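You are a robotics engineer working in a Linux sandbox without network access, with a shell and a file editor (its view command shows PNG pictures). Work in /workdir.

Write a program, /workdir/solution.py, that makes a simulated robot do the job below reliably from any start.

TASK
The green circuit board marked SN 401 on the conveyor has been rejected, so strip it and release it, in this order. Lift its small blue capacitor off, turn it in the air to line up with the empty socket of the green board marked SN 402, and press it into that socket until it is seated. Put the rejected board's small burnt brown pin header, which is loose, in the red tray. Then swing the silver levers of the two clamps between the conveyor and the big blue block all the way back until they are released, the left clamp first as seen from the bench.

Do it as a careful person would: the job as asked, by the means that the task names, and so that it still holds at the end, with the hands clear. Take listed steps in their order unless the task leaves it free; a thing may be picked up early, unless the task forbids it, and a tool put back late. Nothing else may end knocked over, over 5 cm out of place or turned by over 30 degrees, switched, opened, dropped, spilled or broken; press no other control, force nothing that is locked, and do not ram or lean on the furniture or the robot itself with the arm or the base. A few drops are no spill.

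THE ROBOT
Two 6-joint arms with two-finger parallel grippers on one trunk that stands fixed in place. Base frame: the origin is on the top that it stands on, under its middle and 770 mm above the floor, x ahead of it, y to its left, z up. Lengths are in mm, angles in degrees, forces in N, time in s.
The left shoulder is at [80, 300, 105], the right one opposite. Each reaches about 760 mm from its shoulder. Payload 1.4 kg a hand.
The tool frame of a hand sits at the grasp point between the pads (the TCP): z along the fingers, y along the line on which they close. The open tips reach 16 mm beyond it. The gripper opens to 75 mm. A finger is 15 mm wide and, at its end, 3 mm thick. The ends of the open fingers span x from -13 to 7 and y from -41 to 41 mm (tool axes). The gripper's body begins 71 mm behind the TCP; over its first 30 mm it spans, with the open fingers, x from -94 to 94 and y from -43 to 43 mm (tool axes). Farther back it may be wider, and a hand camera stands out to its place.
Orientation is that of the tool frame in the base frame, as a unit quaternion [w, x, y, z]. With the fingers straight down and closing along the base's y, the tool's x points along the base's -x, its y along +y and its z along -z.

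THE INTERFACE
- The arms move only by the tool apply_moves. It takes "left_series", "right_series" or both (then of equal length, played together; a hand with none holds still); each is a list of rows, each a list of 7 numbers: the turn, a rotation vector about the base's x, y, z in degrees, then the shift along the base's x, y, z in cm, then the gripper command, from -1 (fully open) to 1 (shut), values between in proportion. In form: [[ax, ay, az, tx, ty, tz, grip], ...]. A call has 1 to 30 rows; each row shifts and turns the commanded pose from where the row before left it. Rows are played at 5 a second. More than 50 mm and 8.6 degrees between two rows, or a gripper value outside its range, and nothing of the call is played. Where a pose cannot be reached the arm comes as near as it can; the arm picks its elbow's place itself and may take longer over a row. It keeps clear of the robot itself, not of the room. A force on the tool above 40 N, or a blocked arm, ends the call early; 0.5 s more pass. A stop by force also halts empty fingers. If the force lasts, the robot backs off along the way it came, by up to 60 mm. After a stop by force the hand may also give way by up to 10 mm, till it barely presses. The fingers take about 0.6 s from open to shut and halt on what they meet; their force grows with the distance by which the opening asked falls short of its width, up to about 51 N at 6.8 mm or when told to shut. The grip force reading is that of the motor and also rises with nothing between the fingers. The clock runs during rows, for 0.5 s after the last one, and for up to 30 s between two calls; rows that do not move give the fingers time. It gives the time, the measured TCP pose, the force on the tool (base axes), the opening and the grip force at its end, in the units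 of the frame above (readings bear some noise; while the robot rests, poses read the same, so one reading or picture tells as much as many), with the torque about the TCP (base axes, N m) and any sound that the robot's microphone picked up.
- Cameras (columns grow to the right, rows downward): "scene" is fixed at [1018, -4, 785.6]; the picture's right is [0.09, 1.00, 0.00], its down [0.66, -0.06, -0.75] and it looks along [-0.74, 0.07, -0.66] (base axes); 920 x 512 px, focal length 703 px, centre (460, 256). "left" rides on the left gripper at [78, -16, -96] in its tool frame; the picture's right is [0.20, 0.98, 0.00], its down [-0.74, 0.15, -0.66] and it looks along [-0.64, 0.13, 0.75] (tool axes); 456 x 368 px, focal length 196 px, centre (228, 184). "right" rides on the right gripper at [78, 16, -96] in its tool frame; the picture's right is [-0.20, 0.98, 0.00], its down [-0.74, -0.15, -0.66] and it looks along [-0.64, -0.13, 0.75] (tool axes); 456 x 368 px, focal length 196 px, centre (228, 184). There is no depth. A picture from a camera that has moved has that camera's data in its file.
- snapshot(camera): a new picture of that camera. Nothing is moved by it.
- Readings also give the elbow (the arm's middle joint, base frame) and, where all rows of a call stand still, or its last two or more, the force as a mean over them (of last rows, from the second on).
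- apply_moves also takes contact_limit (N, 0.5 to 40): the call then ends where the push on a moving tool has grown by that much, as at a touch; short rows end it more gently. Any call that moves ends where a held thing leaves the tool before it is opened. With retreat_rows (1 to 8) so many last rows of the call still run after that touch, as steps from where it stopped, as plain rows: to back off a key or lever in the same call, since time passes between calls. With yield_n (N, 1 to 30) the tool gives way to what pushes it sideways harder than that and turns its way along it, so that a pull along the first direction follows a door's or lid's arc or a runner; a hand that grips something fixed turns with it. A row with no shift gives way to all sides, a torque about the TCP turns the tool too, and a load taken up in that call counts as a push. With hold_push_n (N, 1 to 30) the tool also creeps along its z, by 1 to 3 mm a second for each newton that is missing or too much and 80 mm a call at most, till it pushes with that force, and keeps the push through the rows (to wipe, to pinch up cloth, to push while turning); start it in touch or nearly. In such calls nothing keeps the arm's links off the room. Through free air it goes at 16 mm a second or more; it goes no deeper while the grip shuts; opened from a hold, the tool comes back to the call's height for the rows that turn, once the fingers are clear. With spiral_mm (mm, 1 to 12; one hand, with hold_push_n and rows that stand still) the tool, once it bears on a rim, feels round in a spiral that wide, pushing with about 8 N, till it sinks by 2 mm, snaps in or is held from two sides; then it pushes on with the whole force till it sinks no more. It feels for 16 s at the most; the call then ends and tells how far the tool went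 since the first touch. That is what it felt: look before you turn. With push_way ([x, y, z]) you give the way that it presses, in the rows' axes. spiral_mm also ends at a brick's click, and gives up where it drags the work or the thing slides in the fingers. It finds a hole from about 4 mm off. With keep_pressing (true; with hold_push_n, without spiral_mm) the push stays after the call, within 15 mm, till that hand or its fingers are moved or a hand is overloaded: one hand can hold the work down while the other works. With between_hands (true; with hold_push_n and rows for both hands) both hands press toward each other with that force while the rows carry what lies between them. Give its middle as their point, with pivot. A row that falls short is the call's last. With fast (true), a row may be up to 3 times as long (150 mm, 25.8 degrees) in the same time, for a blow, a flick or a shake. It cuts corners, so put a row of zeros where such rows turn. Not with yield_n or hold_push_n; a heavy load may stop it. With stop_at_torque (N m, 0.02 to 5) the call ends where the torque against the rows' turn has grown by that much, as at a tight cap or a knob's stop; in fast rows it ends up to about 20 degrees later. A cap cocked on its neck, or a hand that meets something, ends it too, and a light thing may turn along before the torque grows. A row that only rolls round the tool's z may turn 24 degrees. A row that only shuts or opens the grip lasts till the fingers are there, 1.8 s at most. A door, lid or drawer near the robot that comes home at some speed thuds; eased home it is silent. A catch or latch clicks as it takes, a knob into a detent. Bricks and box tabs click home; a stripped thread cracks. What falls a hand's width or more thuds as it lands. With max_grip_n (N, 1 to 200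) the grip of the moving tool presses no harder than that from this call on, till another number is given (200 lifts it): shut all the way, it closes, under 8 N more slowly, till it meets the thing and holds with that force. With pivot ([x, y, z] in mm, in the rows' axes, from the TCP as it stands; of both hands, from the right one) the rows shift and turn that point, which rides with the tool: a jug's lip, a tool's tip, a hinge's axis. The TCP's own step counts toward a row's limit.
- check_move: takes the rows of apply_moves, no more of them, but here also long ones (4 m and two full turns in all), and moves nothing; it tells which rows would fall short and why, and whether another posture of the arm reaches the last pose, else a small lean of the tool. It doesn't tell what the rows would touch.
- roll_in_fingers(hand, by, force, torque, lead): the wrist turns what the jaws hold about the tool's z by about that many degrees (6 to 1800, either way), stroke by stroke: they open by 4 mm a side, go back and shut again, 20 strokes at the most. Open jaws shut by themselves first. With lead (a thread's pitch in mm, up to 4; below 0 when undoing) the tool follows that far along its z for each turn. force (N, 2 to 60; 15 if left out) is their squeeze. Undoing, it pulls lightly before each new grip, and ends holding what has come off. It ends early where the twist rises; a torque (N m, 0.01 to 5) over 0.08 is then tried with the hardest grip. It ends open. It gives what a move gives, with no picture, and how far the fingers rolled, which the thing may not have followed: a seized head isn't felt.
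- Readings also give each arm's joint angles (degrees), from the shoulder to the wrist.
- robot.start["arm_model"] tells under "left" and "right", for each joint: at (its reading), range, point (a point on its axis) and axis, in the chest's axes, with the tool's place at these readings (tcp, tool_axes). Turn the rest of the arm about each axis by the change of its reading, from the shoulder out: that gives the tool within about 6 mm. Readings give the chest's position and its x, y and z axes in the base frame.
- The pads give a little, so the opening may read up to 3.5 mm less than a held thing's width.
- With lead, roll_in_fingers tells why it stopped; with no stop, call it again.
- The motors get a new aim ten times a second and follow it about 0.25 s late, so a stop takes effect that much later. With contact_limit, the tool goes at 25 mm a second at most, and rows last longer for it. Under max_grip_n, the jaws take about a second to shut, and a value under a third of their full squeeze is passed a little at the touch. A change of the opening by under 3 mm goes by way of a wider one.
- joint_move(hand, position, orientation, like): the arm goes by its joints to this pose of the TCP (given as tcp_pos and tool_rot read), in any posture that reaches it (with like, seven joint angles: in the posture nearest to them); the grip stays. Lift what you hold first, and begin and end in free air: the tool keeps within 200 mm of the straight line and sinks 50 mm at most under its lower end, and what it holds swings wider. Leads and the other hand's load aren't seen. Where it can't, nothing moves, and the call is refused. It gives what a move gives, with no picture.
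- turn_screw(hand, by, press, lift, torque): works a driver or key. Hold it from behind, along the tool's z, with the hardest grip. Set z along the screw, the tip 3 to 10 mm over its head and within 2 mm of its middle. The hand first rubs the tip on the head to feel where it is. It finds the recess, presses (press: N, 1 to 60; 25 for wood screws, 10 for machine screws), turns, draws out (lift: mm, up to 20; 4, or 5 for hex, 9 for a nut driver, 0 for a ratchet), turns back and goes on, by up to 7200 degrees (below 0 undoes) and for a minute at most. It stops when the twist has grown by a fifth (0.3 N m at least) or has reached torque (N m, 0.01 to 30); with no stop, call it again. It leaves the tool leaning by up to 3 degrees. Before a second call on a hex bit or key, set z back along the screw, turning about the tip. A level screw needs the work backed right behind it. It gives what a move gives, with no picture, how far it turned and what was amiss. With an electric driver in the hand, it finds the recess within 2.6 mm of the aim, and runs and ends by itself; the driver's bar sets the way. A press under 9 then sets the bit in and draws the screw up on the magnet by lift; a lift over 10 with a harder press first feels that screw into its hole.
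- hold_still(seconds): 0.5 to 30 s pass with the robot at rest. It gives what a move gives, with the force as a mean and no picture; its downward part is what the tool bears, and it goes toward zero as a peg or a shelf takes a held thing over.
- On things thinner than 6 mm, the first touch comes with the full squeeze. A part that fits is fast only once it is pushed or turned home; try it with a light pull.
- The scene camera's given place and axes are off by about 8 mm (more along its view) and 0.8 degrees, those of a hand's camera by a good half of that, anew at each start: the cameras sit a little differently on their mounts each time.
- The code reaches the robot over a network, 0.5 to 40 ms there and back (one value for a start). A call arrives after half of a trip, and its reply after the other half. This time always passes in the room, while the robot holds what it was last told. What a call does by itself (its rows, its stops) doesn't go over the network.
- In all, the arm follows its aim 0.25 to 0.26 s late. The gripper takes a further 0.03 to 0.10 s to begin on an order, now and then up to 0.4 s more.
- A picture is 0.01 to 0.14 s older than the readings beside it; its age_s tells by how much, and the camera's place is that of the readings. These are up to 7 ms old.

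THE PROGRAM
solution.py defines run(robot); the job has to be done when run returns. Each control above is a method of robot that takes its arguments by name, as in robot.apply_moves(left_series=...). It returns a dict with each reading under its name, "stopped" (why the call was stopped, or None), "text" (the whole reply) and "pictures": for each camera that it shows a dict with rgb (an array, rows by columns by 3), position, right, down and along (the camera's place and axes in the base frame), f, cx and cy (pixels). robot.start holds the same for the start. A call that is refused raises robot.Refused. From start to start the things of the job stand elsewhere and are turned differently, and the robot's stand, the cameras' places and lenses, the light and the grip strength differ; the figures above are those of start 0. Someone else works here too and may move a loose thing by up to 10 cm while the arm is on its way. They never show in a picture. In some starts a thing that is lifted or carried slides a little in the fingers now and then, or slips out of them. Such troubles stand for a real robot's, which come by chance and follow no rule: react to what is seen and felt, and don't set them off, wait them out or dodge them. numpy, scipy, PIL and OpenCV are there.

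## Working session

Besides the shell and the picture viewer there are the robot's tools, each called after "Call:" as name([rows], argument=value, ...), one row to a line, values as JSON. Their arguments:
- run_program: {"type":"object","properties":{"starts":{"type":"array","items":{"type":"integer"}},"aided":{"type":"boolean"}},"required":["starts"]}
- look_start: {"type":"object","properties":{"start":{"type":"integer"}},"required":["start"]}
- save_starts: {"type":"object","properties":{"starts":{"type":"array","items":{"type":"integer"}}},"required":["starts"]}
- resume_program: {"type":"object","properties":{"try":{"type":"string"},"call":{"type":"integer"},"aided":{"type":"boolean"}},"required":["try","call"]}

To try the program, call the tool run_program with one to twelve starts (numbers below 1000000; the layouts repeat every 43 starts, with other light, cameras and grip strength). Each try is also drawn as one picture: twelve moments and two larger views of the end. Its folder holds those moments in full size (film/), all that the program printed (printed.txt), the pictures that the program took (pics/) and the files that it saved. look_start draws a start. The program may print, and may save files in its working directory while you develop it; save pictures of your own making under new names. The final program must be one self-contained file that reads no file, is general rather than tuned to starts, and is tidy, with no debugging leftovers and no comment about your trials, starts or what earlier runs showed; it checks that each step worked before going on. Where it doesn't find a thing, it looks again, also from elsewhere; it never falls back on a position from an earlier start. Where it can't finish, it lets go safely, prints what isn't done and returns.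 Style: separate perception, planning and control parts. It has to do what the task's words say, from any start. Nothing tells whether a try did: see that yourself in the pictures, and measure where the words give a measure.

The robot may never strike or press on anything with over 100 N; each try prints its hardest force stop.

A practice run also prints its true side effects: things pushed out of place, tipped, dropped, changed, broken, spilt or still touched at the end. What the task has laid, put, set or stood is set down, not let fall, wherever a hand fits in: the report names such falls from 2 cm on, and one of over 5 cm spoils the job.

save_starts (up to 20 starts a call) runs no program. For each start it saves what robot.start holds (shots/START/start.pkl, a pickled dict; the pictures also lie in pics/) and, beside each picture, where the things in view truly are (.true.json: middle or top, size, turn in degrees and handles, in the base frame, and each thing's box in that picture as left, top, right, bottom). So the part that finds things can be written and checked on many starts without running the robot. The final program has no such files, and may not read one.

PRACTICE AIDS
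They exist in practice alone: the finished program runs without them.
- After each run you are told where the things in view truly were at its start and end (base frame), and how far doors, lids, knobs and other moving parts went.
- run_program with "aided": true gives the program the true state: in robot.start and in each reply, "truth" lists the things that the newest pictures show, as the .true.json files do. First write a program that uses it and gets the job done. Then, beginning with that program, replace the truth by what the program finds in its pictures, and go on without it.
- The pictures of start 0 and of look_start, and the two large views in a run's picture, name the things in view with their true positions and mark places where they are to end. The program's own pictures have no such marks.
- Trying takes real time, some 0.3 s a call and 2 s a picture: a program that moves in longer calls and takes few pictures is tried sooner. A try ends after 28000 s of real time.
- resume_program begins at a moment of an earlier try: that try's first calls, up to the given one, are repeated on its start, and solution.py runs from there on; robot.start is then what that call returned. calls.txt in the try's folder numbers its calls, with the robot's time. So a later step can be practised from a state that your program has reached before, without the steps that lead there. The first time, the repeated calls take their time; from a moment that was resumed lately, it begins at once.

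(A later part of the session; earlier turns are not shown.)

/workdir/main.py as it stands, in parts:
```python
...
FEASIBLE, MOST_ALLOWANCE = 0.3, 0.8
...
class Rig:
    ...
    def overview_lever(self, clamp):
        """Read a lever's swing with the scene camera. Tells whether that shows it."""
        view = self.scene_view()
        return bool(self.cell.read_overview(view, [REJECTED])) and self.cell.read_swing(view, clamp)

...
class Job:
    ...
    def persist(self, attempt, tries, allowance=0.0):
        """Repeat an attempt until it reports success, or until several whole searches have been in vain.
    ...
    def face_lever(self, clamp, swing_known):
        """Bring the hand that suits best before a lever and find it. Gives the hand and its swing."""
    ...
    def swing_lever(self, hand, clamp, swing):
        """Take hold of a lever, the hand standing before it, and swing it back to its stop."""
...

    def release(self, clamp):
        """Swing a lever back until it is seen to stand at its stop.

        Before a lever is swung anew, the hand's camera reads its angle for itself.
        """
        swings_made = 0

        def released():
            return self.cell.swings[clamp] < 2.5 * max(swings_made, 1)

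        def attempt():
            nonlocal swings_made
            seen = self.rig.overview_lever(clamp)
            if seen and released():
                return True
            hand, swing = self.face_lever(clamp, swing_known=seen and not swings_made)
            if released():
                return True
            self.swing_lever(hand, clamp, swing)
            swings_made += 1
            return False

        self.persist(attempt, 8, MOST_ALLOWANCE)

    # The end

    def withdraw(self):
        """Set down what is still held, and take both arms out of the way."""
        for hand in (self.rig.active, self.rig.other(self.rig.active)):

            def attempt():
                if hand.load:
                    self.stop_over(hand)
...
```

```bash
cd /workdir && cat src/g_cell.py && cat src/p_hand.py
```

```text
class Cell:
    """What is known of where the things are and how the levers stand, kept up from views."""

    def __init__(self):
        self.places = {}
        self.handled = set()
        self.pivots = dict(PIVOTS)
        self.swings = dict.fromkeys(PIVOTS, CLAMPED)

    @property
    def station(self):
        return self.places[REJECTED] @ STATION

    def lever(self, clamp, swing=None):
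        return self.station @ flat_pose(self.pivots[clamp], self.swings[clamp] if swing is None else swing)

    def bearer(self, position):
        """The board or tray that lies under a position, if any."""
        for thing in (TRAY, SPARE, REJECTED):
            if thing in self.places:
                local = apply(inverse(self.places[thing]), position)
                if np.all(np.abs(local[:2]) < thing.parts[0].high[:2]) and local[2] > -20:
                    return thing
        return None

    def level_under(self, position):
        bearer = self.bearer(position)
        if bearer is None:
            beyond_bench = apply(inverse(self.station), position)[0] > BENCH_EDGE
            return CONVEYOR_HEIGHT if beyond_bench and position[2] > CONVEYOR_HEIGHT - 20 else 0.0
        return self.places[bearer][2, 3] + (TRAY_FLOOR if bearer is TRAY else 0)

    def put(self, thing, place):
        """Note where a thing is; what lies on it goes with it."""
        if thing.colour and abs(wrap(yaw_of(place) - yaw_of(self.places.get(thing, place)))) > 90:
            place = place @ flat_pose((0, 0, 0), 180)
        for rider in (CAPACITOR, HEADER):
            if rider in self.places and self.bearer(self.places[rider][:3, 3]) is thing:
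                self.places[rider] = place @ inverse(self.places[thing]) @ self.places[rider]
        self.places[thing] = place

    def note_fall(self, thing, position):
        """Expect a part straight below the place where it was lost."""
        self.places[thing] = flat_pose([*position[:2], self.level_under(position)]) @ thing.stances[0]

    def blockers(self, *things):
        return [(thing.parts, self.places[thing]) for thing in things if thing in self.places]

    def read_overview(self, view, things):
        """Look for some things in a view of the whole cell. Gives those that were found."""
        found = []
        for thing in things:
            if thing is REJECTED:
                place = self.overview_board(view, thing, (400, -450), (780, 450))
            elif thing is SPARE:
                place = self.overview_board(view, thing, (-100, -600), (500, 600))
            else:
                place = self.find_loose(view, thing, np.array([300, 0, 0]), 650)
            if place is not None:
                self.put(thing, place)
                found.append(thing)
        return found

    @staticmethod
    def overview_board(view, board, low, high):
        """A board's pose between two corners in a view of the whole cell, or None."""
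        height = LEVELS[board]
        fits = [fit_model([view], BOARD, guess, [10, 10, 8, 1, 1, 5], 4)
                for guess in board_guesses(view, height, low, high, YAWS[board])]
        best = max(fits, key=lambda fit: fit.support, default=None)
        if best is None or best.support < 0.45:
            return None
        middle = view.ground(view.project(best.pose[:3, 3])[0], height)
        return flat_pose(middle, yaw_of(best.pose))

    def find_board(self, view, board, near, pivot, radius):
        """A board's pose in a hand's view, whose camera may be off about a pivot, or None."""
        blockers = self.blockers(CAPACITOR, HEADER)
        if board in self.places:
            fit = fit_model([view], BOARD, self.places[board], [4, 4, 3, 1.5, 1.5, 1.5], 6, pivot, blockers)
            if fit.support > min(0.6, 0.35 + 0.6 * view.steepness(fit.pose[:3, 3])) and fit.count > 80:
                return fit.pose
        if radius > 0 and view.steepness(near) > 0.3:
            fit = search_board(view, LEVELS[board], near, radius, YAWS[board], pivot, blockers)
            if fit.support > 0.55 and fit.count > 80:
                return fit.pose
        return None

    def find_loose(self, view, thing, near, radius):
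        """The pose of the tray or of a small part within a radius of a place, or None."""
        known = self.places.get(thing)
        conveyor = self.places[REJECTED][2, 3] if REJECTED in self.places else CONVEYOR_HEIGHT
        levels = {0.0} if thing is TRAY else {0.0, conveyor}
        if known is not None and thing is not TRAY:
            level = self.level_under(known[:3, 3])
            levels = {level} | {other for other in levels if abs(other - level) > 20}
        stances = [stance for stance in thing.stances if thing in self.handled or roll_of(stance) == 0]
        hints = [known] if thing is TRAY and known is not None else []
        matches = [match for level in levels
                   for match in find_shapes(view, thing, stances, level, near, radius, hints)
                   if match.overlap > 0.45 and match.shown > 0.4 and self.can_rest(view, match.pose, level)]
        if thing is not TRAY:
            return self.fit_part(view, thing, matches)
        best = max(matches, key=lambda match: match.area * match.overlap, default=None)
        return best.pose if best and best.overlap > 0.65 else None

    def fit_part(self, view, thing, matches):
        """The best pose of a small part, starting from where it was and from matches of its shape, or None.

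        The header is given as if it stood upright, for it is taken alike however it lies.
        """
        blockers = self.blockers(REJECTED, SPARE)
        fits = [fit_resting(view, thing, match.pose, blockers, 0) for match in matches]
        for start in self.poses_round(thing):
            merit, place = fit_resting(view, thing, start, blockers, 0)
            fits.append((1.04 * merit, place))
        if thing in self.handled:
            likeliest = sorted(matches, key=lambda match: -match.overlap)[:10]
            fits += [fit_resting(view, thing, match.pose, blockers, 2) for match in likeliest]
        fits = [(merit - 0.5 * self.is_unlikely(thing, place), place) for merit, place in fits if merit]
        if not fits:
            return None
        _, place = max(fits, key=lambda fit: fit[0])
        if thing is HEADER:
            stance = min(thing.stances, key=lambda stance: abs(wrap(roll_of(stance) - roll_of(place))))
            place = levelled(place) @ inverse(levelled(stance)) @ thing.stances[0]
        return place

    def poses_round(self, thing):
        """Poses round the one in which a part was last seen, at each height at which it may rest."""
        if thing not in self.places:
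            return []
        known = self.places[thing]
        height = known[2, 3] - self.level_under(known[:3, 3])
        rises = [stance[2, 3] - height for stance in thing.stances if roll_of(stance) == roll_of(known)]
        return [pose([x, y, rise]) @ known for rise in [0] + [rise for rise in rises if abs(rise) > 3]
                for x, y in ((0, 0), (5, 0), (-5, 0), (0, 5), (0, -5))]

    def is_unlikely(self, thing, place):
        """Whether a pose has a part reach into a socket's wall, or float beside it."""
        board = self.bearer(place[:3, 3])
        if board not in (REJECTED, SPARE):
            return apply(place, thing.corners)[:, 2].min() > self.level_under(place[:3, 3]) + 4
        local = inverse(self.places[board]) @ place
        if np.linalg.norm(local[:2, 3]) < 8 and abs(wrap(yaw_of(local), 180)) < 8 and board is SPARE:
            return False
        shares = np.array(list(itertools.product(np.linspace(0.1, 0.9, 5), repeat=3)))
        points = apply(local, thing.corners[0] + shares * np.ptp(thing.corners, axis=0))
        over_socket = np.all(np.abs(points[:, :2]) < BOARD[1].high[:2], 1).any()
        return over_socket == (apply(local, thing.corners)[:, 2].min() < 3.5)

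    def can_rest(self, view, place, level):
        """Whether the bench or the conveyor, whichever is on that level, bears a place in plain view."""
        if REJECTED not in self.places:
            return True
        local, eye = apply(inverse(self.station), [place[:3, 3], view.camera[:3, 3]])
        if level > CONVEYOR_HEIGHT / 2:
            return -110 < local[0] < 85
        return local[0] < BENCH_EDGE and not hidden(local[None], eye, [CONVEYOR])[0]

    def read_swing(self, view, clamp):
        """Note how a lever stands in a view from above. Tells whether the view shows it."""
        starts = [self.station @ flat_pose(PIVOTS[clamp], swing) for swing in np.linspace(0, CLAMPED, 7)]
        rough = find_lever(view, LEVER_AND_ARM, starts[3], starts, 90).pose
        turned = [rough @ flat_pose(15 * ROD, angle) @ pose(-15 * ROD) for angle in range(-16, 17, 4)]
        fit = find_lever(view, LEVER_AND_ARM, starts[3], turned, 90, 2)
        if fit.support < 0.22 or fit.count < 15:
            return False
        self.swings[clamp] = float(np.clip(yaw_of(inverse(self.station) @ fit.pose), 0, CLAMPED))
        return True

    def read_lever(self, view, clamp, swing_known):
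        """Note where a lever is in a hand's view, and how it stands. Tells whether the view shows it."""
        guess = self.station @ flat_pose(PIVOTS[clamp], self.swings[clamp])
        swings = [self.swings[clamp]] if swing_known else np.linspace(0, CLAMPED, 5)
        starts = [pose([0, y, z]) @ self.lever(clamp, swing)
                  for swing in swings for y, z in ((0, 0), (-7, 0), (7, 0), (0, -6), (0, 6))]
        fit = find_lever(view, LEVER, guess, starts, 0.5 if swing_known else 40)
        if fit.support < 0.6 or fit.count < 8:
            return swing_known and self.read_lever(view, clamp, False)
        lever = inverse(self.station) @ fit.pose
        self.pivots[clamp], self.swings[clamp] = lever[:3, 3], float(np.clip(yaw_of(lever), 0, CLAMPED))
        return True


# ======================================================================================
# Control
# ======================================================================================


class Trouble(Exception):
    """A step did not go as planned."""


class NoPlan(Trouble):
    """No way was found that leaves the usual room to spare."""


class NotFound(Trouble):
    """A thing did not show from any viewpoint."""


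class Dropped(Trouble):
    """A part has left the fingers, at some pose of the tool."""

    def __init__(self, thing, tool):
        super().__init__(f"{thing.name} has left the fingers")
        self.position = tool[:3, 3]


Sighting = namedtuple("Sighting", "motors board height visit")
Load = namedtuple("Load", "thing held width origin misses", defaults=[0])


class Hand:
    """An arm, steered in true coordinates: the motors' readings plus the errors it has learnt."""

    def __init__(self, robot, side):
        self.robot, self.side = robot, side
        self.motors = Chain(robot.start["arm_model"][side], np.array(robot.start["chest position"]))
        self.chain = copy.copy(self.motors)
        self.errors = np.zeros(9)
        self.sightings = []
        self.load = None
        self.prepared = False
        self.outward = 1 if side == "left" else -1
        self.rest = np.array([65.0 * self.outward, -20, 85, 70, 0, 0])
        self.note(robot.start)
        self.aim = self.reading
        self.home = self.posture
        self.grip = -1.0
        self.given_mount = inverse(self.reading) @ View(robot.start["pictures"][side]).camera
        self.mount = self.given_mount

    def note(self, reply):
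        rotation = Rotation.from_quat(np.roll(reply[f"{self.side}_tool_rot"], -1)).as_matrix()
        self.reading = pose(reply[f"{self.side}_tcp_pos"], rotation)
        self.force = np.array(reply[f"{self.side}_ft_force"])
        self.opening = reply[f"{self.side}_gripper_width"]

    @property
    def posture(self):
        return self.motors.joints_for(self.reading) + self.errors[:6]

    @property
    def aimed_posture(self):
        return self.motors.joints_for(self.aim) + self.errors[:6]

    @property
    def tool(self):
        return self.chain.tool(self.posture)

    @property
    def goal(self):
        """The true pose that the tool was last told to take."""
        return self.chain.tool(self.aimed_posture)

    @property
    def load_corners(self):
        return [apply(self.load.held, self.load.thing.corners)] if self.load else []

    @property
    def body(self):
        return Body(self.chain, self.side, self.opening, *self.load_corners)

    def grips(self, width):
        return -4 < self.opening - width < 1.7 + 0.05 * width

    def play(self, postures):
        """Run through postures, one row each."""
        targets = self.motors.tool(np.array(postures) - self.errors[:6])
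        for first in range(0, len(targets), 30):
            batch = [self.aim, *targets[first:first + 30]]
            rows = [np.r_[turn_of(after @ inverse(before)), (after - before)[:3, 3] / 10, self.grip].tolist()
                    for before, after in zip(batch, batch[1:])]
            try:
                reply = self.robot.apply_moves(**{f"{self.side}_series": rows})
            except self.robot.Refused as refusal:
                raise Trouble(f"a move was refused: {refusal}") from refusal
            self.note(reply)
            fell_short = "out of reach" in reply["text"]
            self.aim = self.reading if reply["stopped"] or fell_short else batch[-1]
            if self.load and (self.opening < self.load.width / 2 or "left the tool" in reply["text"]):
                lost, self.load = self.load.thing, None
                raise Dropped(lost, self.tool)
            if fell_short and "would meet" in reply["text"]:
                self.chain.caution += 6
                raise Trouble(f"the {self.side} arm came too near the robot")
            if reply["stopped"]:
                raise Trouble(f"the {self.side} arm was stopped: {reply['stopped']}")

    def follow(self, way, speed):
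        """Go along a way of postures, easing in and out; speed is that of the tool in mm/s."""
        legs = [np.linspace(first, second, 12, endpoint=False) for first, second in zip(way, way[1:])]
        dense = np.concatenate(legs + [way[-1:]])
        tools = self.chain.tool(dense)
        shifts = np.linalg.norm(np.diff(tools[:, :3, 3], axis=0), axis=1)
        turns = Rotation.from_matrix(tools[1:, :3, :3] @ tools[:-1, :3, :3].transpose(0, 2, 1))
        lengths = np.r_[0, np.cumsum(np.maximum(shifts, 5.5 * np.degrees(turns.magnitude())) + 1e-6)]
        count = int(lengths[-1] / (speed / 5)) + 1
        pace = np.ones(count) if lengths[-1] < 6 else np.r_[0.3, 0.7, np.ones(count - 1), 0.7, 0.3, 0]
        stations = np.cumsum(pace) / pace.sum() * lengths[-1]
        self.play(np.array([np.interp(stations, lengths, joint) for joint in dense.T]).T)

    def glide(self, *targets, speed=60.0):
        """Move the tool in straight lines through some poses."""
        poses = [self.goal, *targets]
        way = self.chain.joints_for([blend(first, second, share) for first, second in zip(poses, poses[1:])
                                     for share in np.linspace(0, 1, 6)[1:]])
        if self.chain.slack(way).min() < -12:
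            raise Trouble(f"the {self.side} arm does not reach there")
        self.follow([self.aimed_posture, *way], speed)

    def nudge(self, shift, speed=30.0):
        self.glide(pose(shift) @ self.goal, speed=speed)

    def settle(self, target, tolerance, tries=4):
        """Glide to a pose and then make up for what the joints' friction leaves of the way."""
        self.glide(target, speed=30)
        for _ in range(tries):
            error = (target - self.tool)[:3, 3]
            if np.linalg.norm(error * [1, 1, 0.5]) < tolerance:
                break
            self.nudge(0.7 * np.clip(error, -4, 4))
        if np.linalg.norm((target - self.tool)[:3, 3]) > 7:
            raise Trouble(f"the {self.side} hand does not get where it should")

    def pull(self, direction, force, distance):
        """Go on in steps, for a distance at most, until something holds the tool back with a force."""
        for _ in range(int(distance / 3)):
            self.nudge(3 * direction)
            if -self.force @ direction > force or np.linalg.norm(self.force) > force + 6:
                break

    def relax(self):
        """Take most of the strain out of the joints."""
        self.nudge(0.7 * (self.tool - self.goal)[:3, 3])

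    def set_opening(self, opening):
        self.grip = float(1 - 2 * opening / FULL_OPENING)
        self.play([self.aimed_posture])

    def look(self):
        """A view from the hand's camera, placed as well as is known, with the gripper masked."""
        view = View(self.robot.snapshot(camera=self.side)["pictures"][self.side])
        self.reading = view.camera @ inverse(self.given_mount)
        view.camera = self.tool @ self.mount
        mask_gripper(view, self.tool, self.opening, self.load_corners)
        return view

    def learn(self, board, height, visit):
        """Refit the arm's errors to a new sighting of a level board of known height.

        Sightings of one visit show the board at one place. Gives the shift of what was just seen.
        """
        before = self.tool
        self.sightings.append(Sighting(self.posture - self.errors[:6], inverse(before) @ board, height, visit))
        motors, boards, heights, visits = (np.array(column) for column in zip(*self.sightings))
        same = (visits[:, None] == visits) / np.sum(visits[:, None] == visits, 1, keepdims=True)
        weights = np.where(visits == visit, 1.0, 0.4)[:, None]
        at_home = self.motors.tool(self.home)[:3, 3]

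        def misfit(errors):
            seen = pose(errors[6:]) @ self.motors.tool(motors + errors[:6]) @ boards
            level = np.c_[seen[:, 2, 3] - heights, 110 * seen[:, :2, 2]]
            places = np.c_[seen[:, :2, 3], 110 * seen[:, :2, 0]]
            astray = self.motors.tool(self.home + errors[:6])[:3, 3] + errors[6:] - at_home
            return np.r_[(weights * np.c_[level, places - same @ places]).ravel(),
                         errors[:6] / [0.7, 1, 1.2, 2, 2.5, 2.5], astray / 3]

        self.errors = least_squares(misfit, self.errors, loss="soft_l1", f_scale=2).x
        self.chain.foot = self.motors.foot + self.errors[6:]
        self.chain.limits = self.motors.limits + self.errors[:6, None]
        return self.tool @ inverse(before)
```

```bash
cd /workdir && cat ed.py && cat build.sh && python - <<'EOF'
from ed import rep
old = open('src/r_job.py').read()
a = old.index('    def release(self, clamp):')
b = old.index('    # The end')
new = '''    def release(self, clamp):
        """Swing a lever back until two of three signs say that it stands at its stop.

        The signs are a swing carried through to the pull on the stop, and the angle that each camera reads.
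        """
        swings_made, pulled_home = 0, False

        def looks_released():
            return self.cell.swings[clamp] < 2.5 * max(swings_made, 1)

        def attempt():
            nonlocal swings_made, pulled_home
            seen = self.rig.overview_lever(clamp)
            signs = pulled_home + (seen and looks_released())
            if signs == 2:
                return True
            hand, swing = self.face_lever(clamp, swing_known=seen and signs == 0)
            if signs + looks_released() == 2:
                return True
            pulled_home = False
            self.swing_lever(hand, clamp, swing)
            swings_made, pulled_home = swings_made + 1, True
            return False

        self.persist(attempt, 8, MOST_ALLOWANCE)

'''
open('src/r_job.py','w').write(old[:a]+new+old[b:])
EOF
sh build.sh; diff main.py good_6.py
```

```text
"""rep(file, old, new): exact unique replacement in src"""
import glob
def rep(f,a,b):
    p=glob.glob('/workdir/src/%s_*.py'%f)[0];s=open(p).read()
    assert s.count(a)==1,(f,s.count(a),a[:60])
    open(p,'w').write(s.replace(a,b))
def between(f,a,b,new):
    p=glob.glob('/workdir/src/%s_*.py'%f)[0];s=open(p).read()
    assert s.count(a)==1,(f,s.count(a),a[:60])
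    i=s.index(a);j=s.index(b,i+1) if b else len(s)
    open(p,'w').write(s[:i]+new+s[j:])
cd /workdir; cat src/*.py > main.py
2079c2079
<         """Swing a lever back until two of three signs say that it stands at its stop.
---
>         """Swing a lever back until it is seen to stand at its stop.
2081c2081
<         The signs are a swing carried through to the pull on the stop, and the angle that each camera reads.
---
>         Before a lever is swung anew, the hand's camera reads its angle for itself.
2083c2083
<         swings_made, pulled_home = 0, False
---
>         swings_made = 0
2085c2085
<         def looks_released():
---
>         def released():
2089c2089
<             nonlocal swings_made, pulled_home
---
>             nonlocal swings_made
2091,2092c2091
<             signs = pulled_home + (seen and looks_released())
<             if signs == 2:
---
>             if seen and released():
2094,2095c2093,2094
<             hand, swing = self.face_lever(clamp, swing_known=seen and signs == 0)
<             if signs + looks_released() == 2:
---
>             hand, swing = self.face_lever(clamp, swing_known=seen and not swings_made)
>             if released():
2097d2095
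<             pulled_home = False
2099c2097
<             swings_made, pulled_home = swings_made + 1, True
---
>             swings_made += 1
```

```bash
cd /workdir && ls runs | tail -16; cat runs/045_start163/printed.txt; tail -42 runs/045_start163/calls.txt | cut -c1-260
```

```text
043_start155
043_start157
044_start150
044_start153
045_start158
045_start160
045_start161
045_start163
045_start167
045_start169
045_start170
045_start171
045_start520
045_start521
045_start522
045_start523
Trying again: the fingers did not get hold of the right lever.
All steps are done.
101 208.4 s apply_moves
102 210.3 s apply_moves
103 211.2 s apply_moves
104 214.0 s apply_moves
105 218.9 s apply_moves
106 218.9 s snapshot
107 221.5 s snapshot
108 227.6 s apply_moves
109 232.8 s apply_moves
110 232.8 s snapshot
111 236.0 s apply_moves
112 236.0 s snapshot
113 240.4 s apply_moves
114 240.4 s snapshot
115 246.3 s apply_moves
116 246.3 s snapshot
117 253.6 s apply_moves
118 253.6 s snapshot
119 258.4 s apply_moves
120 258.4 s snapshot
121 261.3 s apply_moves
122 261.3 s snapshot
123 264.4 s apply_moves
124 264.4 s snapshot
125 268.9 s apply_moves
126 271.4 s apply_moves
127 271.4 s snapshot
128 273.7 s apply_moves
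129 273.7 s snapshot
130 276.4 s apply_moves
131 277.1 s apply_moves
132 278.0 s apply_moves
133 279.0 s apply_moves
134 281.7 s apply_moves
135 287.0 s apply_moves
136 287.0 s snapshot
137 296.2 s apply_moves
138 296.2 s snapshot
139 300.3 s apply_moves
140 303.6 s apply_moves
141 303.6 s snapshot
142 310.1 s apply_moves
```

```bash
cd /workdir && cat runs/045_start167/printed.txt; grep -n -i "meet\|reach" runs/045_start167/calls.txt | cut -c1-400; cat src/q_rig.py
```

```text
Trying again: the right arm came too near the robot.
Trying again: the right arm came too near the robot.
Trying again: the right arm came too near the robot.
All steps are done.


class Rig:
    """Both arms and the cameras: gets about the cell, one arm at a time, and finds things in it."""

    def __init__(self, robot):
        self.robot = robot
        self.hands = {side: Hand(robot, side) for side in SIDES}
        self.active = self.hands["left"]
        self.cell = Cell()
        self.visits = {REJECTED: 0, SPARE: 1}
        self.allowance = 0.0

    def other(self, hand):
        return self.hands["right" if hand.side == "left" else "left"]

    def space_for(self, side, opening, without=None, extra=()):
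        """The space of an empty hand while the other arm rests."""
        hand = self.hands[side]
        other = self.other(hand)
        return Space(Body(hand.chain, side, opening), obstacles(self.cell, without) + list(extra),
                     other.body.balls(other.rest), self.allowance)

    def space_of(self, hand, other_posture=None):
        """The space of a hand as it is now, while the other arm rests or stands in some posture."""
        other = self.other(hand)
        return Space(hand.body, obstacles(self.cell, hand.load and hand.load.thing),
                     other.body.balls(other.rest if other_posture is None else other_posture))

    def go_to(self, hand, posture):
        if joint_distance(hand.aimed_posture, posture) > 0.1:
            way = self.space_of(hand, self.other(hand).posture).route(hand.aimed_posture, posture)
            if way is None:
                raise Trouble(f"the {hand.side} arm has no free way")
            hand.follow(way, 150.0 if hand.load else 200.0)

    def travel(self, hand, tool):
        self.park(self.other(hand))
        self.active = hand
        self.go_to(hand, hand.chain.joints_for(tool))

    def park(self, hand):
        if joint_distance(hand.aimed_posture, hand.rest) > 8:
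            self.go_to(hand, hand.rest)

    def scene_view(self):
        """A view from the scene camera, with the arms out of the way."""
        for hand in self.hands.values():
            self.park(hand)
        return View(self.robot.snapshot(camera="scene")["pictures"]["scene"])

    def overview(self, *things):
        """Look for things with the scene camera. Gives those that were found."""
        return self.cell.read_overview(self.scene_view(), things)

    def overview_lever(self, clamp):
        """Read a lever's swing with the scene camera. Tells whether that shows it."""
        view = self.scene_view()
        return bool(self.cell.read_overview(view, [REJECTED])) and self.cell.read_swing(view, clamp)

    def survey(self):
        """Clear the view and find the boards and the tray."""
        self.cell.read_overview(View(self.robot.start["pictures"]["scene"]), [REJECTED])
        found = self.overview(REJECTED, SPARE, TRAY, CAPACITOR)
        for thing in (REJECTED, SPARE, TRAY):
            if thing not in found:
                self.locate(thing)

    def prepare(self, hand):
        """Once for each hand: find how its camera sits, and learn its errors from a board."""
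        if hand.prepared:
            return
        hand.set_opening(FULL_OPENING)
        views = []
        for x, y, heading in ((200, 140, -60), (260, 200, -20), (170, 60, -80), (230, 330, 20)):
            tool = pose([x, y * hand.outward, 90], tool_axes(heading * hand.outward, -5))
            if self.space_of(hand).ease(tool[None, None], 40, False)[0] > 0.7:
                self.travel(hand, tool)
                views.append(hand.look())
                views[-1].camera, views[-1].usable[:] = hand.given_mount, 1
                fit = fit_fingers(views, hand.side)
                if fit.support > 0.75:
                    break
        if not views or fit.support < 0.5:
            raise Trouble(f"the {hand.side} camera does not make out its fingers")
        hand.mount, hand.prepared = inverse(fit.pose) @ hand.given_mount, True
        if SPARE in self.cell.places:
            for distance, lean in ((110, 0), (80, 40)):
                self.visit(hand, SPARE, self.cell.places[SPARE][:3, 3], distance, lean)
            tray = self.cell.places.get(TRAY)
            if tray is not None and np.linalg.norm((tray - self.cell.places[SPARE])[:3, 3]) < 280:
                self.visit(hand, TRAY, tray[:3, 3], 160)

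    def register(self, hand, view, board, near, radius):
        """Find a board in a hand's view, and correct the arm and the view by it."""
        place = self.cell.find_board(view, board, near, hand.tool[:3, 3], radius)
        if place is None:
            return False
        if board is SPARE and apart(place, self.cell.places.get(board, place)) > 20:
            self.end_visit(board)
        shift = hand.learn(place, LEVELS[board], self.visits[board])
        view.camera = shift @ view.camera
        self.cell.put(board, shift @ place)
        return True

    def end_visit(self, board):
        """Note that a board may have moved, so that its old sightings do not count as its place."""
        self.visits[board] = max(self.visits.values()) + 1

    def observe(self, hand, thing, near, radius=0):
        """Look for a thing from where a hand is. Gives the view if it shows the thing."""
        view = hand.look()
        if thing in (REJECTED, SPARE):
            return view if self.register(hand, view, thing, near, radius) else None
        board = REJECTED if near[2] > CONVEYOR_HEIGHT / 2 else SPARE
        if board in self.cell.places:
            middle = self.cell.places[board][:3, 3]
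            if np.linalg.norm(middle - near) < 200:
                leeway = 0 if self.cell.bearer(near) is not board else 120 if board is SPARE else 40
                self.register(hand, view, board, middle, leeway)
        place = self.cell.find_loose(view, thing, near, max(radius, 40))
        if place is None:
            return None
        self.cell.put(thing, place if radius else steadied(view, self.cell.places[thing], place))
        return view

    def visit(self, hand, thing, near, distance, lean=0, aside=0):
        """Look for a thing from a good viewpoint on a place, if the hand has one."""
        tool = plan_lookout(self.space_of(hand), near, distance, lean, aside).tool
        if tool is None:
            return None
        self.travel(hand, tool)
        return self.observe(hand, thing, near, 180)

    def places_to_search(self, thing):
        """Where to look for a thing, from how far, and from how far aside: the likeliest first."""
        places = self.cell.places
        if thing in places:
            yield places[thing][:3, 3], 160 if thing is TRAY else 110, 0
            yield places[thing][:3, 3], 170, -40
        if thing in (CAPACITOR, HEADER):
            yield places[REJECTED][:3, 3], 110, 20
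        if self.overview(thing):
            yield places[thing][:3, 3], 130, 0
            yield places[thing][:3, 3], 130, 40
        if thing is not REJECTED:
            for y, x in itertools.product((150, 0, -150, -300, 300, 450, -450), (300, 150)):
                yield np.array([x, y, 0.0]), 150, 0
        if thing not in (SPARE, TRAY):
            for y in (100, -50, 250, -200):
                yield np.array([540, y, CONVEYOR_HEIGHT]), 140, 0

    def locate(self, thing, hand=None):
        """Find a thing with the camera of the given hand, or of any. Gives the hand that saw it."""
        for near, distance, aside in self.places_to_search(thing):
            merits = {}
            for seeker in [hand] if hand else self.hands.values():
                lookout = plan_lookout(self.space_for(seeker.side, FULL_OPENING), near, distance, 0, aside)
                merits[seeker] = lookout.merit + 0.1 * (seeker is self.active) + 0.2 * seeker.prepared
            seeker = max(merits, key=merits.get)
            if merits[seeker] > -np.inf:
                self.prepare(seeker)
                if self.visit(seeker, thing, near, distance, 0, aside):
                    return seeker
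        raise NotFound(f"{thing.name} was not found")
```

```bash
cd /workdir && cp main.py solution.py && cp main.py good_7.py && ls runs/045_start167 runs/045_start167/film runs/045_start163 && cat harness.py | head -80 && cat dev_solution.py && cat drops.json
```

```text
runs/045_start163:
calls.txt
film
film.png
pics
printed.txt
solution.py

runs/045_start167:
calls.txt
film
film.png
pics
printed.txt
solution.py

runs/045_start167/film:
00_0s.png
01_18s.png
02_51s.png
03_70s.png
04_95s.png
05_117s.png
06_153s.png
07_174s.png
08_219s.png
09_254s.png
10_291s.png
11_318s.png
"""dev only: wraps main.py, logs views/truth/events"""
import sys,os,pickle,time,functools,traceback
sys.path.insert(0,'/workdir')
import numpy as np
import main as M
np.set_printoptions(precision=1,suppress=True,linewidth=200)
LOG=[];EV=open('events.txt','w');S=dict(t=0,truth=None,job=None,depth=0)
def ev(*a): print('%5.1f'%S['t'],' '*S['depth'],*a,file=EV,flush=True)
def things(r):
    t=r.get('truth')
    if t is None: return None
    return t['things'] if isinstance(t,dict) else t
import json
DROP=json.load(open('/workdir/drops.json')).get(os.getcwd().split('start')[-1],[])
_ji=M.Job.__init__
def ji(s,r): _ji(s,r);S['job']=s
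M.Job.__init__=ji
class Proxy:
    def __init__(s,r): s.r=r;s.start=r.start;s.Refused=r.Refused
    def apply_moves(s,**k):
        r=s.r.apply_moves(**k);S['t']=r.get('time',S['t'])
        h=S['job'] and S['job'].rig.active
        if DROP and h and h.load and h.load.thing.name.endswith(DROP[0]) and eval(DROP[1],dict(p=np.array(r[h.side+'_tcp_pos']),np=np)):
            DROP.clear();ev('EMULATED SLIP');key=h.side+'_series'
            s.r.apply_moves(**{key:[[0]*6+[-1]]});r=s.r.apply_moves(**{key:[[0]*6+[1]]*5})
        for key in r:
            if 'sound' in key and r[key]: ev('SOUND',r[key])
            if 'reach' in key or 'clear' in key: ev('NOTE',key,r[key])
        if r['stopped']: ev('STOP',r['stopped'])
        return r
    def snapshot(s,**k):
        r=s.r.snapshot(**k);S['truth']=things(r);return r
def short(a):
    if isinstance(a,M.Hand): return a.side[0]
    if isinstance(a,M.Thing): return a.name.split()[-1]
    if isinstance(a,M.Grasp): return 'w%.0f t%.0f'%(a.width,np.degrees(np.arccos(-a.tool[2,2])))
    if isinstance(a,M.Swing): return '%s t%d %s'%(a.side,a.tilt,np.array(a.headings))
    if isinstance(a,np.ndarray) and a.shape==(4,4): return '%s/%.1f'%(a[:3,3],M.yaw_of(a))
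    if isinstance(a,M.Fit): return 'fit %.2f n%d %s'%(a.support,a.count,short(a.pose) if a.pose is not None else None)
    if isinstance(a,M.View): return 'v%s'%getattr(a,'n','')
    if isinstance(a,list): return ','.join(short(x) for x in a)
    if callable(a): return ''
    return str(a)
def trace(cls,name,before=True,after=None):
    f=getattr(cls,name)
    @functools.wraps(f)
    def g(s,*a,**k):
        if before: ev(name,*[short(x) for x in a])
        S['depth']+=before
        try: r=f(s,*a,**k)
        except M.Trouble as t:
            if not getattr(t,'told',0): ev('TROUBLE',t);t.told=1
            raise
        finally: S['depth']-=before
        if after: after(s,r,*a)
        return r
    setattr(cls,name,g)
for n in 'pick deliver stop_over set_down insert press release swing_lever withdraw'.split(): trace(M.Job,n)
trace(M.Job,'measure_seat',True,lambda s,r,*a:ev('seat rise %.1f'%r))
trace(M.Job,'let_go',False,lambda s,r,h:ev('let go',short(h.tool)))
trace(M.Job,'watch_load',False,lambda s,r,h,v,b:ev('held',short(S['held']),M.turn_of(h.load.held)))
trace(M.Job,'load_heights',False,lambda s,r,h:ev('ENDS',r,'lag',(h.tool-h.goal)[:3,3],h.force,true('blue capacitor'),true('board SN 402 socket')))
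def true(n): return [(t.get('centre') or t.get('top'),t.get('yaw'),t.get('tilt')) for t in S['truth'] or [] if t['name']==n]
for n in 'locate prepare'.split(): trace(M.Rig,n)
trace(M.Rig,'overview',False,lambda s,r,*a:ev('overview',*[short(t)+short(s.cell.places[t]) for t in r]))
def seen(s,r,h,t,*a):
    ev('observe',short(t),'v%d'%(len(LOG)-1),short(s.cell.places[t]) if r else 'NOT SEEN');LOG[-1]['places']={k.name.split()[-1]:v for k,v in s.cell.places.items()}
trace(M.Rig,'observe',False,seen)
trace(M.Rig,'register',False,lambda s,r,h,v,b,*a:ev('  reg',short(b),r and '%.2f n%d'%(S['fit'].support,S['fit'].count),h.errors))
def lev(s,r,v,c,*a):
    ev('lever',c,short(v),r,'%.2f n%d'%(S['lev'].support,S['lev'].count),'%.1f'%s.swings[c],np.subtract(s.pivots[c],M.PIVOTS[c]),[t.get('now') for t in S['truth'] or [] if t['name']==c+' swing clamp']);LOG[-1]['places']={k.name.split()[-1]:v for k,v in s.places.items()}
trace(M.Cell,'read_lever',False,lev);trace(M.Cell,'read_swing',False,lev)
trace(M.Hand,'settle',False,lambda s,r,t,*a:ev('settled',(s.tool-t)[:3,3]))
trace(M.Hand,'set_opening',False,lambda s,r,o:o==0 and ev('shut',s.opening))
def nudged(s,r,d,*a):
    if abs(d[2])>1.4 and not d[0]: ev('nudge %.1f'%d[2],(s.tool-s.goal)[:3,3],s.tool[:3,3],s.force)
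    elif abs(d[2]+.4)<.1 and s.load: ev('slide',d[:2],'lag',(s.tool-s.goal)[:3,3],s.force)
    elif abs(np.linalg.norm(d)-3)<1e-6: ev('pull %.0f N lag %.1f'%(-s.force@d/3,(s.goal-s.tool)[:3,3]@d/3))
trace(M.Hand,'nudge',False,nudged)
def keep(name,key,cond=lambda *a:True):
import sys
sys.path.insert(0,'/workdir')
from harness import run
{}
```

Call:
run_program(starts=[163])

```text
start 163: the program ran to its end; ended at 290 s after 156 calls; force stops 0; side effects: none; picture: runs/046_start163/film.png
truly, at the start (base frame, mm): blue capacitor middle [524.0, 74.0, 174.0], turned -48.0 degrees; board SN 402 socket top [288.0, 81.0, 2.0], turned 54.0 degrees; burnt pin header middle [495.0, 74.0, 162.0], turned -90.0 degrees; reject tray middle [208.0, -116.0, 16.0], turned -134.0 degrees; left swing clamp middle [594.0, 137.0, 199.0], turned to 58.0 degrees (shut 0.0, open 58.0); right swing clamp middle [594.0, 9.0, 198.0], turned to 58.0 degrees (shut 0.0, open 58.0); board carrier middle [524.0, -426.0, 156.0], turned -90.0 degrees; left clamp piston middle [568.0, 142.0, 169.0], slid to 1.6 (shut 0.0, open 4.0); small pin header middle [625.0, -358.0, 165.0], turned -115.0 degrees; lamp switch middle [280.0, -495.0, 65.0], turned to 0.0 degrees (shut 0.0, open 90.0); small pin header middle [628.0, -382.0, 165.0], turned -68.0 degrees; circuit board middle [524.0, 74.0, 159.0], turned -90.0 degrees; board carrier middle [524.0, 74.0, 156.0], turned -90.0 degrees; small pin header middle [631.0, -406.0, 165.0], turned -71.0 degrees; small pin header middle [625.0, -430.0, 165.0], turned -74.0 degrees; small pin header middle [654.0, -362.0, 165.0], turned -77.0 degrees
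truly, at the end (base frame, mm): blue capacitor middle [283.0, 76.0, 13.0], turned -126.0 degrees; board SN 402 socket top [283.0, 76.0, 2.0], turned 54.0 degrees; burnt pin header middle [207.0, -118.0, 10.0], turned -133.0 degrees; reject tray middle [208.0, -116.0, 16.0], turned -134.0 degrees; left swing clamp middle [614.0, 151.0, 199.0], turned to -0.0 degrees (shut 0.0, open 58.0); right swing clamp middle [614.0, 23.0, 198.0], turned to 0.4 degrees (shut 0.0, open 58.0); reverse button middle [195.0, -570.0, 60.0], slid to -0.0 (shut 0.0, open 3.0); main switch middle [205.0, -495.0, 65.0], turned to 90.0 degrees (shut 0.0, open 90.0); stop button middle [195.0, -630.0, 60.0], slid to -0.0 (shut 0.0, open 3.0); lamp switch middle [280.0, -495.0, 65.0], turned to 0.0 degrees (shut 0.0, open 90.0); forward button middle [195.0, -690.0, 60.0], slid to -0.0 (shut 0.0, open 3.0); emergency stop switch middle [215.0, -790.0, 79.0], slid to 0.0 (shut 0.0, open 8.0); measure button middle [-43.0, -640.0, 41.0], slid to -0.0 (shut 0.0, open 3.0); board carrier middle [524.0, -426.0, 156.0], turned -90.0 degrees
truly, parts that move: left swing clamp turns from 0 (shut) to 58 (open) degrees: 58 at the start, -0 to 58 on the way, -0 at the end; right swing clamp turns from 0 (shut) to 58 (open) degrees: 58 at the start, -0 to 58 on the way, 0.4 at the end; left clamp piston slides from 0 (shut) to 4 (open) mm: 1.6 at the start, -0 to 1.6 on the way, -0 at the end; lamp switch turns from 0 (shut) to 90 (open) degrees: 0 at the start, 0 to 0 on the way, 0 at the end; main switch turns from 0 (shut) to 90 (open) degrees: 90 at the start, 90 to 90 on the way, 90 at the end; reverse button slides from 0 (shut) to 3 (open) mm: -0 at the start, -0 to -0 on the way, -0 at the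 end; stop button slides from 0 (shut) to 3 (open) mm: -0 at the start, -0 to -0 on the way, -0 at the end; forward button slides from 0 (shut) to 3 (open) mm: -0 at the start, -0 to -0 on the way, -0 at the end
Trying again: the capacitor has missed the socket.
All steps are done.
```

View /workdir/runs/046_start163/film.png

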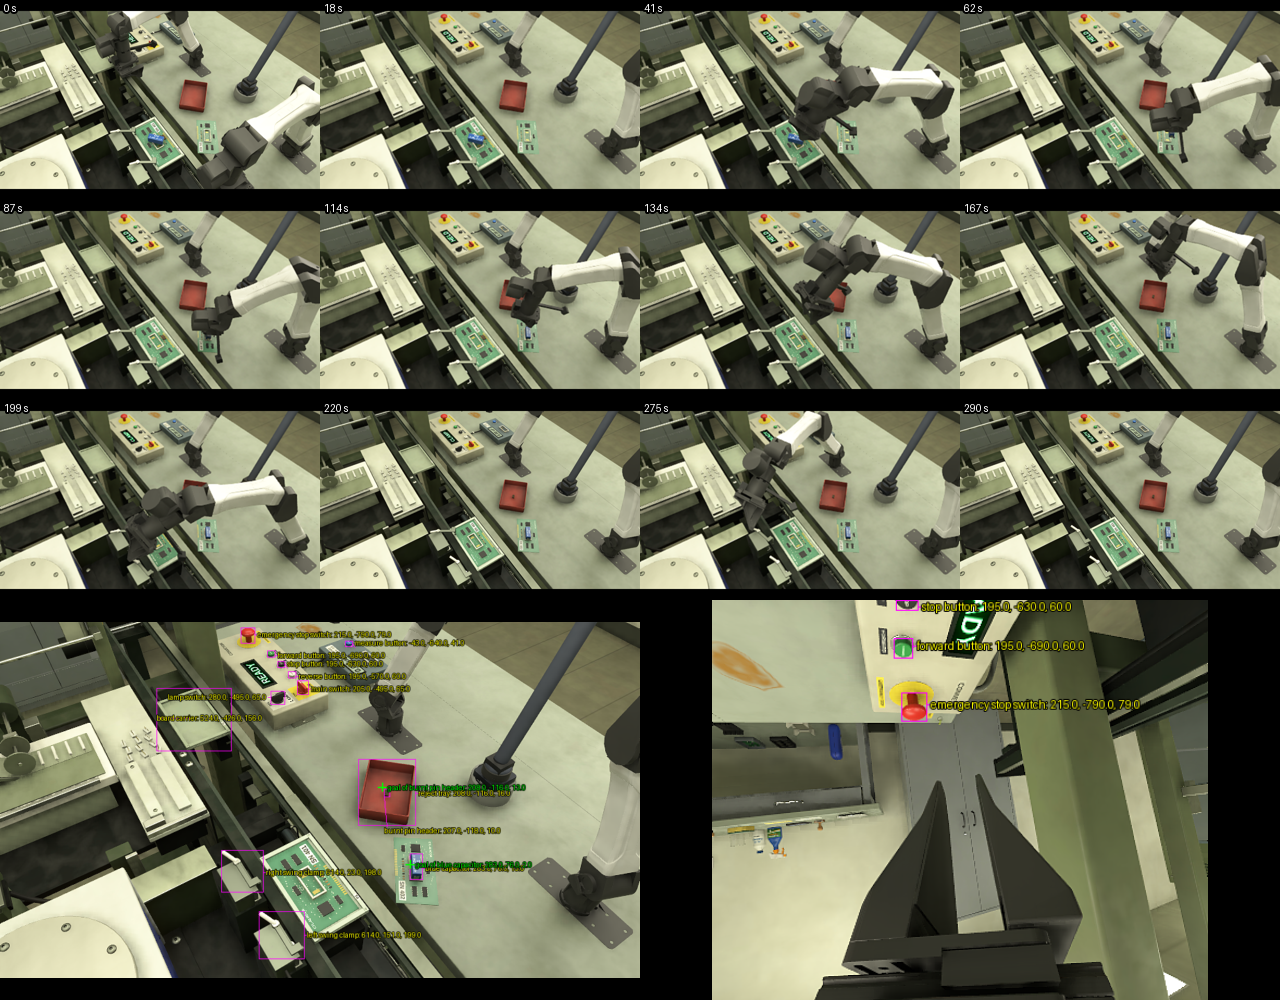

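```bash
cd /workdir && ls runs | grep -E "^0(39|40|41)"; cat runs/045_start167/calls.txt | awk '{printf "%s:%s:%s ", $1,$2,substr($4,1,1)}'; echo; ls runs/045_start167/pics | grep png | tr '\n' ' '; echo; grep -n "caution" src/*.py; cat src/h_*.py | head -120
```

```text
039_start54
040_start54
041_start54
1:4.6:a 2:8.2:a 3:8.2:s 4:18.1:a 5:23.3:a 6:23.3:s 7:26.5:a 8:26.5:s 9:32.1:a 10:32.2:s 11:35.6:a 12:35.6:s 13:41.0:a 14:45.8:a 15:51.0:a 16:51.0:s 17:54.9:a 18:55.0:s 19:57.3:a 20:57.3:s 21:61.2:a 22:61.3:s 23:62.8:a 24:64.6:a 25:64.6:s 26:67.7:a 27:67.7:s 28:70.4:a 29:71.2:a 30:73.0:a 31:73.0:s 32:76.5:a 33:81.1:a 34:82.1:a 35:82.9:a 36:86.1:a 37:86.1:s 38:89.8:a 39:89.9:s 40:92.1:a 41:92.1:s 42:94.2:a 43:94.9:a 44:95.7:a 45:95.7:s 46:102.5:a 47:104.6:a 48:105.4:a 49:106.3:a 50:108.7:a 51:116.5:a 52:117.7:a 53:121.9:a 54:121.9:s 55:126.5:a 56:128.9:a 57:128.9:s 58:135.7:a 59:141.9:a 60:144.0:a 61:144.8:a 62:145.5:a 63:146.3:a 64:148.4:a 65:153.5:a 66:153.5:s 67:159.8:a 68:159.8:s 69:163.9:a 70:164.0:s 71:169.4:a 72:169.4:s 73:172.5:a 74:174.3:a 75:174.3:s 76:177.4:a 77:177.5:s 78:180.7:a 79:181.8:a 80:184.2:a 81:189.7:a 82:189.7:s 83:191.9:a 84:192.0:s 85:194.8:a 86:195.8:a 87:198.1:a 88:206.5:a 89:211.3:a 90:211.3:s 91:219.0:a 92:219.0:s 93:223.8:a 94:223.9:s 95:233.6:a 96:233.6:s 97:238.5:a 98:240.7:a 99:240.7:s 100:243.1:a 101:243.2:s 102:245.9:a 103:246.7:a 104:247.6:a 105:254.2:a 106:255.6:a 107:256.3:a 108:257.1:a 109:257.8:a 110:258.6:a 111:259.3:a 112:260.1:a 113:260.8:a 114:261.6:a 115:262.3:a 116:263.1:a 117:265.0:a 118:266.0:a 119:268.7:a 120:273.7:a 121:273.7:s 122:275.4:s 123:283.9:a 124:284.0:s 125:288.9:a 126:291.3:a 127:291.4:s 128:293.7:a 129:293.8:s 130:296.5:a 131:297.2:a 132:298.2:a 133:303.6:a 134:304.3:a 135:305.1:a 136:305.8:a 137:306.6:a 138:307.3:a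 139:309.1:a 140:310.5:a 141:313.2:a 142:318.4:a 143:318.5:s 
000_left.png 000_right.png 000_scene.png 004_scene.png 009_left.png 011_left.png 014_left.png 016_left.png 022_right.png 024_right.png 027_right.png 029_right.png 033_right.png 035_right.png 040_right.png 048_right.png 051_right.png 053_right.png 058_right.png 070_left.png 074_left.png 086_left.png 088_left.png 091_scene.png 093_left.png 097_left.png 099_left.png 105_left.png 107_left.png 115_right.png 118_right.png 120_scene.png 122_left.png 126_left.png 128_left.png 150_scene.png 151_scene.png 153_right.png 157_right.png 159_right.png 174_scene.png 
src/k_chain.py:36:        self.caution = 0.0
src/l_room.py:89:        for ball in self.balls + [0, 0, 0, self.chain.caution]:
src/l_room.py:91:        for ball in KEEP_OUT + [*self.chain.foot, self.chain.caution]:
src/p_hand.py:104:                self.chain.caution += 6cat: 'src/h_*.py': No such file or directory
```

```bash
cd /workdir && for r in 039 040 041; do echo $r; wc -l runs/${r}_start54/solution.py; head -c 600 runs/${r}_start54/solution.py | head -12; cat runs/${r}_start54/printed.txt | head -5; done; sed -n 80,140p harness.py; sed -n 40,125p src/l_room.py
```

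```text
039
9 runs/039_start54/solution.py
def run(robot):
    s = robot.start
    print({k: s[k] for k in s if k.startswith('left_') and 'joint' not in k}, s.get('stopped'))
    print(s['text'][:500])
    for cam in ('left', 'scene'):
        r = robot.snapshot(camera=cam)
        t = r.get('truth')
        t = t['things'] if isinstance(t, dict) else t
        print(cam, [x for x in t or [] if 'burnt' in x['name']])
{'left_tcp_pos': [547.3, 34.9, 160.5], 'left_tool_rot': [0.351, 0.036, 0.935, -0.044], 'left_ft_force': [3.5, -3.0, 2.3], 'left_mean force': [3.24, -2.08, 1.71], 'left_torque': [0.02, -0.05, -0.02], 'left_gripper_width': 16.8, 'left_gripper_force': 51.6, 'left_elbow': [223.0, 201.9, 307.1]} None
time: 158.0
left_tcp_pos: [547.3, 34.9, 160.5]
left_tool_rot: [0.351, 0.036, 0.935, -0.044]
left_ft_force: [3.5, -3.0, 2.3]
040
9 runs/040_start54/solution.py
def run(robot):
    s = robot.start
    print({k: s[k] for k in s if k.startswith('left_') and 'joint' not in k}, s.get('stopped'))
    print(s['text'][:500])
    for cam in ('left', 'scene'):
        r = robot.snapshot(camera=cam)
        t = r.get('truth')
        t = t['things'] if isinstance(t, dict) else t
        print(cam, [x for x in t or [] if 'burnt' in x['name']])
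{'left_tcp_pos': [520.2, 37.8, 199.5], 'left_tool_rot': [0.352, 0.04, 0.934, -0.047], 'left_ft_force': [-0.2, -0.1, -0.9], 'left_torque': [-0.04, -0.01, -0.03], 'left_gripper_width': 17.0, 'left_gripper_force': 51.3, 'left_elbow': [205.7, 206.9, 320.2]} None
time: 160.3
left_tcp_pos: [520.2, 37.8, 199.5]
left_tool_rot: [0.352, 0.04, 0.934, -0.047]
left_ft_force: [-0.2, -0.1, -0.9]
041
9 runs/041_start54/solution.py
def run(robot):
    s = robot.start
    print({k: s[k] for k in s if k.startswith('left_') and 'joint' not in k}, s.get('stopped'))
    print(s['text'][:500])
    for cam in ('left', 'scene'):
        r = robot.snapshot(camera=cam)
        t = r.get('truth')
        t = t['things'] if isinstance(t, dict) else t
        print(cam, [x for x in t or [] if 'burnt' in x['name']])
{'left_tcp_pos': [465.0, 66.1, 242.8], 'left_tool_rot': [0.331, 0.209, 0.911, -0.127], 'left_ft_force': [3.0, -2.8, 3.1], 'left_torque': [-0.01, 0.02, 0.04], 'left_gripper_width': 17.8, 'left_gripper_force': 51.3, 'left_elbow': [156.7, 247.9, 353.2]} None
time: 162.7
left_tcp_pos: [465.0, 66.1, 242.8]
left_tool_rot: [0.331, 0.209, 0.911, -0.127]
left_ft_force: [3.0, -2.8, 3.1]
def keep(name,key,cond=lambda *a:True):
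    f=getattr(M,name)
    def g(*a,**k):
        r=f(*a,**k)
        if cond(*a): S[key]=r
        return r
    setattr(M,name,g)
keep('fit_held','held');keep('find_lever','lev');keep('fit_model','fit',lambda v,p,*a:p is M.BOARD);keep('search_board','fit')
ff=M.fit_fingers
def fit_fingers(*a): r=ff(*a);ev('mount',short(r));return r
M.fit_fingers=fit_fingers
def log(v,**k):
    v.n=len(LOG);LOG.append(dict(view=v,truth=S['truth'],t=S['t'],**k))
trace(M.Hand,'look',False,lambda s,v:log(v,hand=s,side=s.side,opening=s.opening,mount=s.mount,load=s.load and (s.load.thing.name,s.load.held)))
trace(M.Rig,'scene_view',False,lambda s,v:log(v,side='scene'))
def run(robot):
    t=time.process_time()
    try: M.run(Proxy(robot))
    except Exception: print(traceback.format_exc()[-900:])
    finally:
        for e in LOG: e.pop('hand',0);e['view'].rgb=np.clip(e['view'].rgb,0,255).astype(np.uint8)
        pickle.dump(LOG,open('log.pkl','wb'));print('sim %.0fs cpu %.0fs views %d'%(S['t'],time.process_time()-t,len(LOG)))

class Body:
    """An arm with its fingers and its load, wrapped in balls."""

    def __init__(self, chain, side, opening, load=()):
        self.chain = chain
        fingers = np.concatenate(finger_corners(opening))
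        balls = [(number, np.multiply(centre, [1, 1 if side == "left" else -1, 1]), radius)
                 for number, centre, radius in ARM_BALLS] + [(6, point, 0) for point in (*fingers, *load)]
        self.numbers, self.centres, self.radii = (np.array(column) for column in zip(*balls))
        self.tips = np.r_[np.zeros(len(ARM_BALLS)), fingers[:, 2] >= 0, np.ones(len(load))] > 0

    def centres_in(self, postures):
        frames = self.chain.frames(postures)[..., self.numbers, :3, :]
        return np.einsum("...kij,kj->...ki", frames[..., :3], self.centres) + frames[..., 3]

    def balls(self, posture):
        """The balls that the other arm has to keep out of."""
        arm = np.c_[self.centres_in(posture), self.radii + 15][:len(ARM_BALLS)]
        return np.r_[arm, KEEP_OUT + [*self.chain.foot, -20]]


def joint_distance(first, second):
    return np.linalg.norm((first - second) * [1, 1, 0.8, 0.5, 0.4, 0.3], axis=-1)


class Space:
    """The free space of one arm among boxes and the balls of the other arm.

    With an allowance, less room than usual counts as enough.
    """

    def __init__(self, body, boxes, balls, allowance=0.0):
        self.body, self.chain, self.allowance = body, body.chain, allowance
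        pairs = [(part, frame) for parts, frame in boxes for part in parts]
        self.into = inverse([frame @ pose(np.add(part.low, part.high) / 2) for part, frame in pairs])
        self.halves = np.array([np.subtract(part.high, part.low) / 2 for part, _ in pairs])
        self.balls = balls

    def clearance(self, postures, touching=False):
        """The least gap in each posture. When `touching`, the tips and the load may graze a floor."""
        centres = self.body.centres_in(np.atleast_2d(postures))
        grazing = self.body.tips & touching
        centres[:, grazing, 2] += 5
        gaps = np.full(centres.shape[:2], np.inf)
        for into, half in zip(self.into, self.halves):
            beyond = np.abs(apply(into, centres)) - half
            outside, inside = np.linalg.norm(np.maximum(beyond, 0), axis=-1), np.minimum(beyond.max(-1), 0)
            gaps = np.minimum(gaps, outside + inside)
        for ball in self.balls + [0, 0, 0, self.chain.caution]:
            gaps = np.minimum(gaps, np.linalg.norm(centres - ball[:3], axis=-1) - ball[3])
        for ball in KEEP_OUT + [*self.chain.foot, self.chain.caution]:
            away = np.linalg.norm(centres - ball[:3], axis=-1) - ball[3]
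            gaps = np.where(self.body.numbers > 2, np.minimum(gaps, away), gaps)
        gaps -= self.body.radii
        return np.where(grazing & (gaps > 0), np.inf, gaps).min(-1)

    def ease(self, tools, margin=12.0, touching=True):
        """For each series of tool poses, how well the arm can take them all: 1 with room to spare."""
        postures = self.chain.joints_for(tools)
        ease = np.minimum(self.chain.slack(postures).min(-1) / 10, 1)
        for index in range(postures.shape[1]):
            open_to = ease > -self.allowance
            if open_to.any():
                gaps = self.clearance(postures[open_to, index], touching)
                ease[open_to] = np.minimum(ease[open_to], gaps / margin)
        return ease + self.allowance

    def route(self, start, goal, margin=25.0):
        """Postures from start to goal between which the joints can move evenly, or None."""
        ends = np.array([start, goal])
        allowed = np.minimum(self.clearance(ends) - 3, margin)

        def free(first, second):
            postures = np.linspace(first, second, 2 + int(joint_distance(first, second) / 2.5))
            needed = np.min(allowed + 1.5 * joint_distance(postures[:, None], ends), 1)
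            return np.all(self.clearance(postures) >= np.minimum(needed, margin))

        if free(start, goal):
            return [start, goal]
        chance = np.random.default_rng(0)
        for count, spread in ((40, 12), (100, 25), (250, 45)):
            vias = start + (goal - start) * np.clip(chance.uniform(-0.3, 1.3, (count, 1)), 0, 1)
            vias += chance.normal(0, spread, (count, 6))
            vias = vias[(self.chain.slack(vias) > 6) & (self.clearance(vias) > margin)]
            firsts = [via for via in vias if free(start, via)]
```

Call:
save_starts(starts=[163])

```text
shots/163: start.pkl, pics/000_scene.true.json, pics/000_right.true.json, pics/000_left.true.json
```

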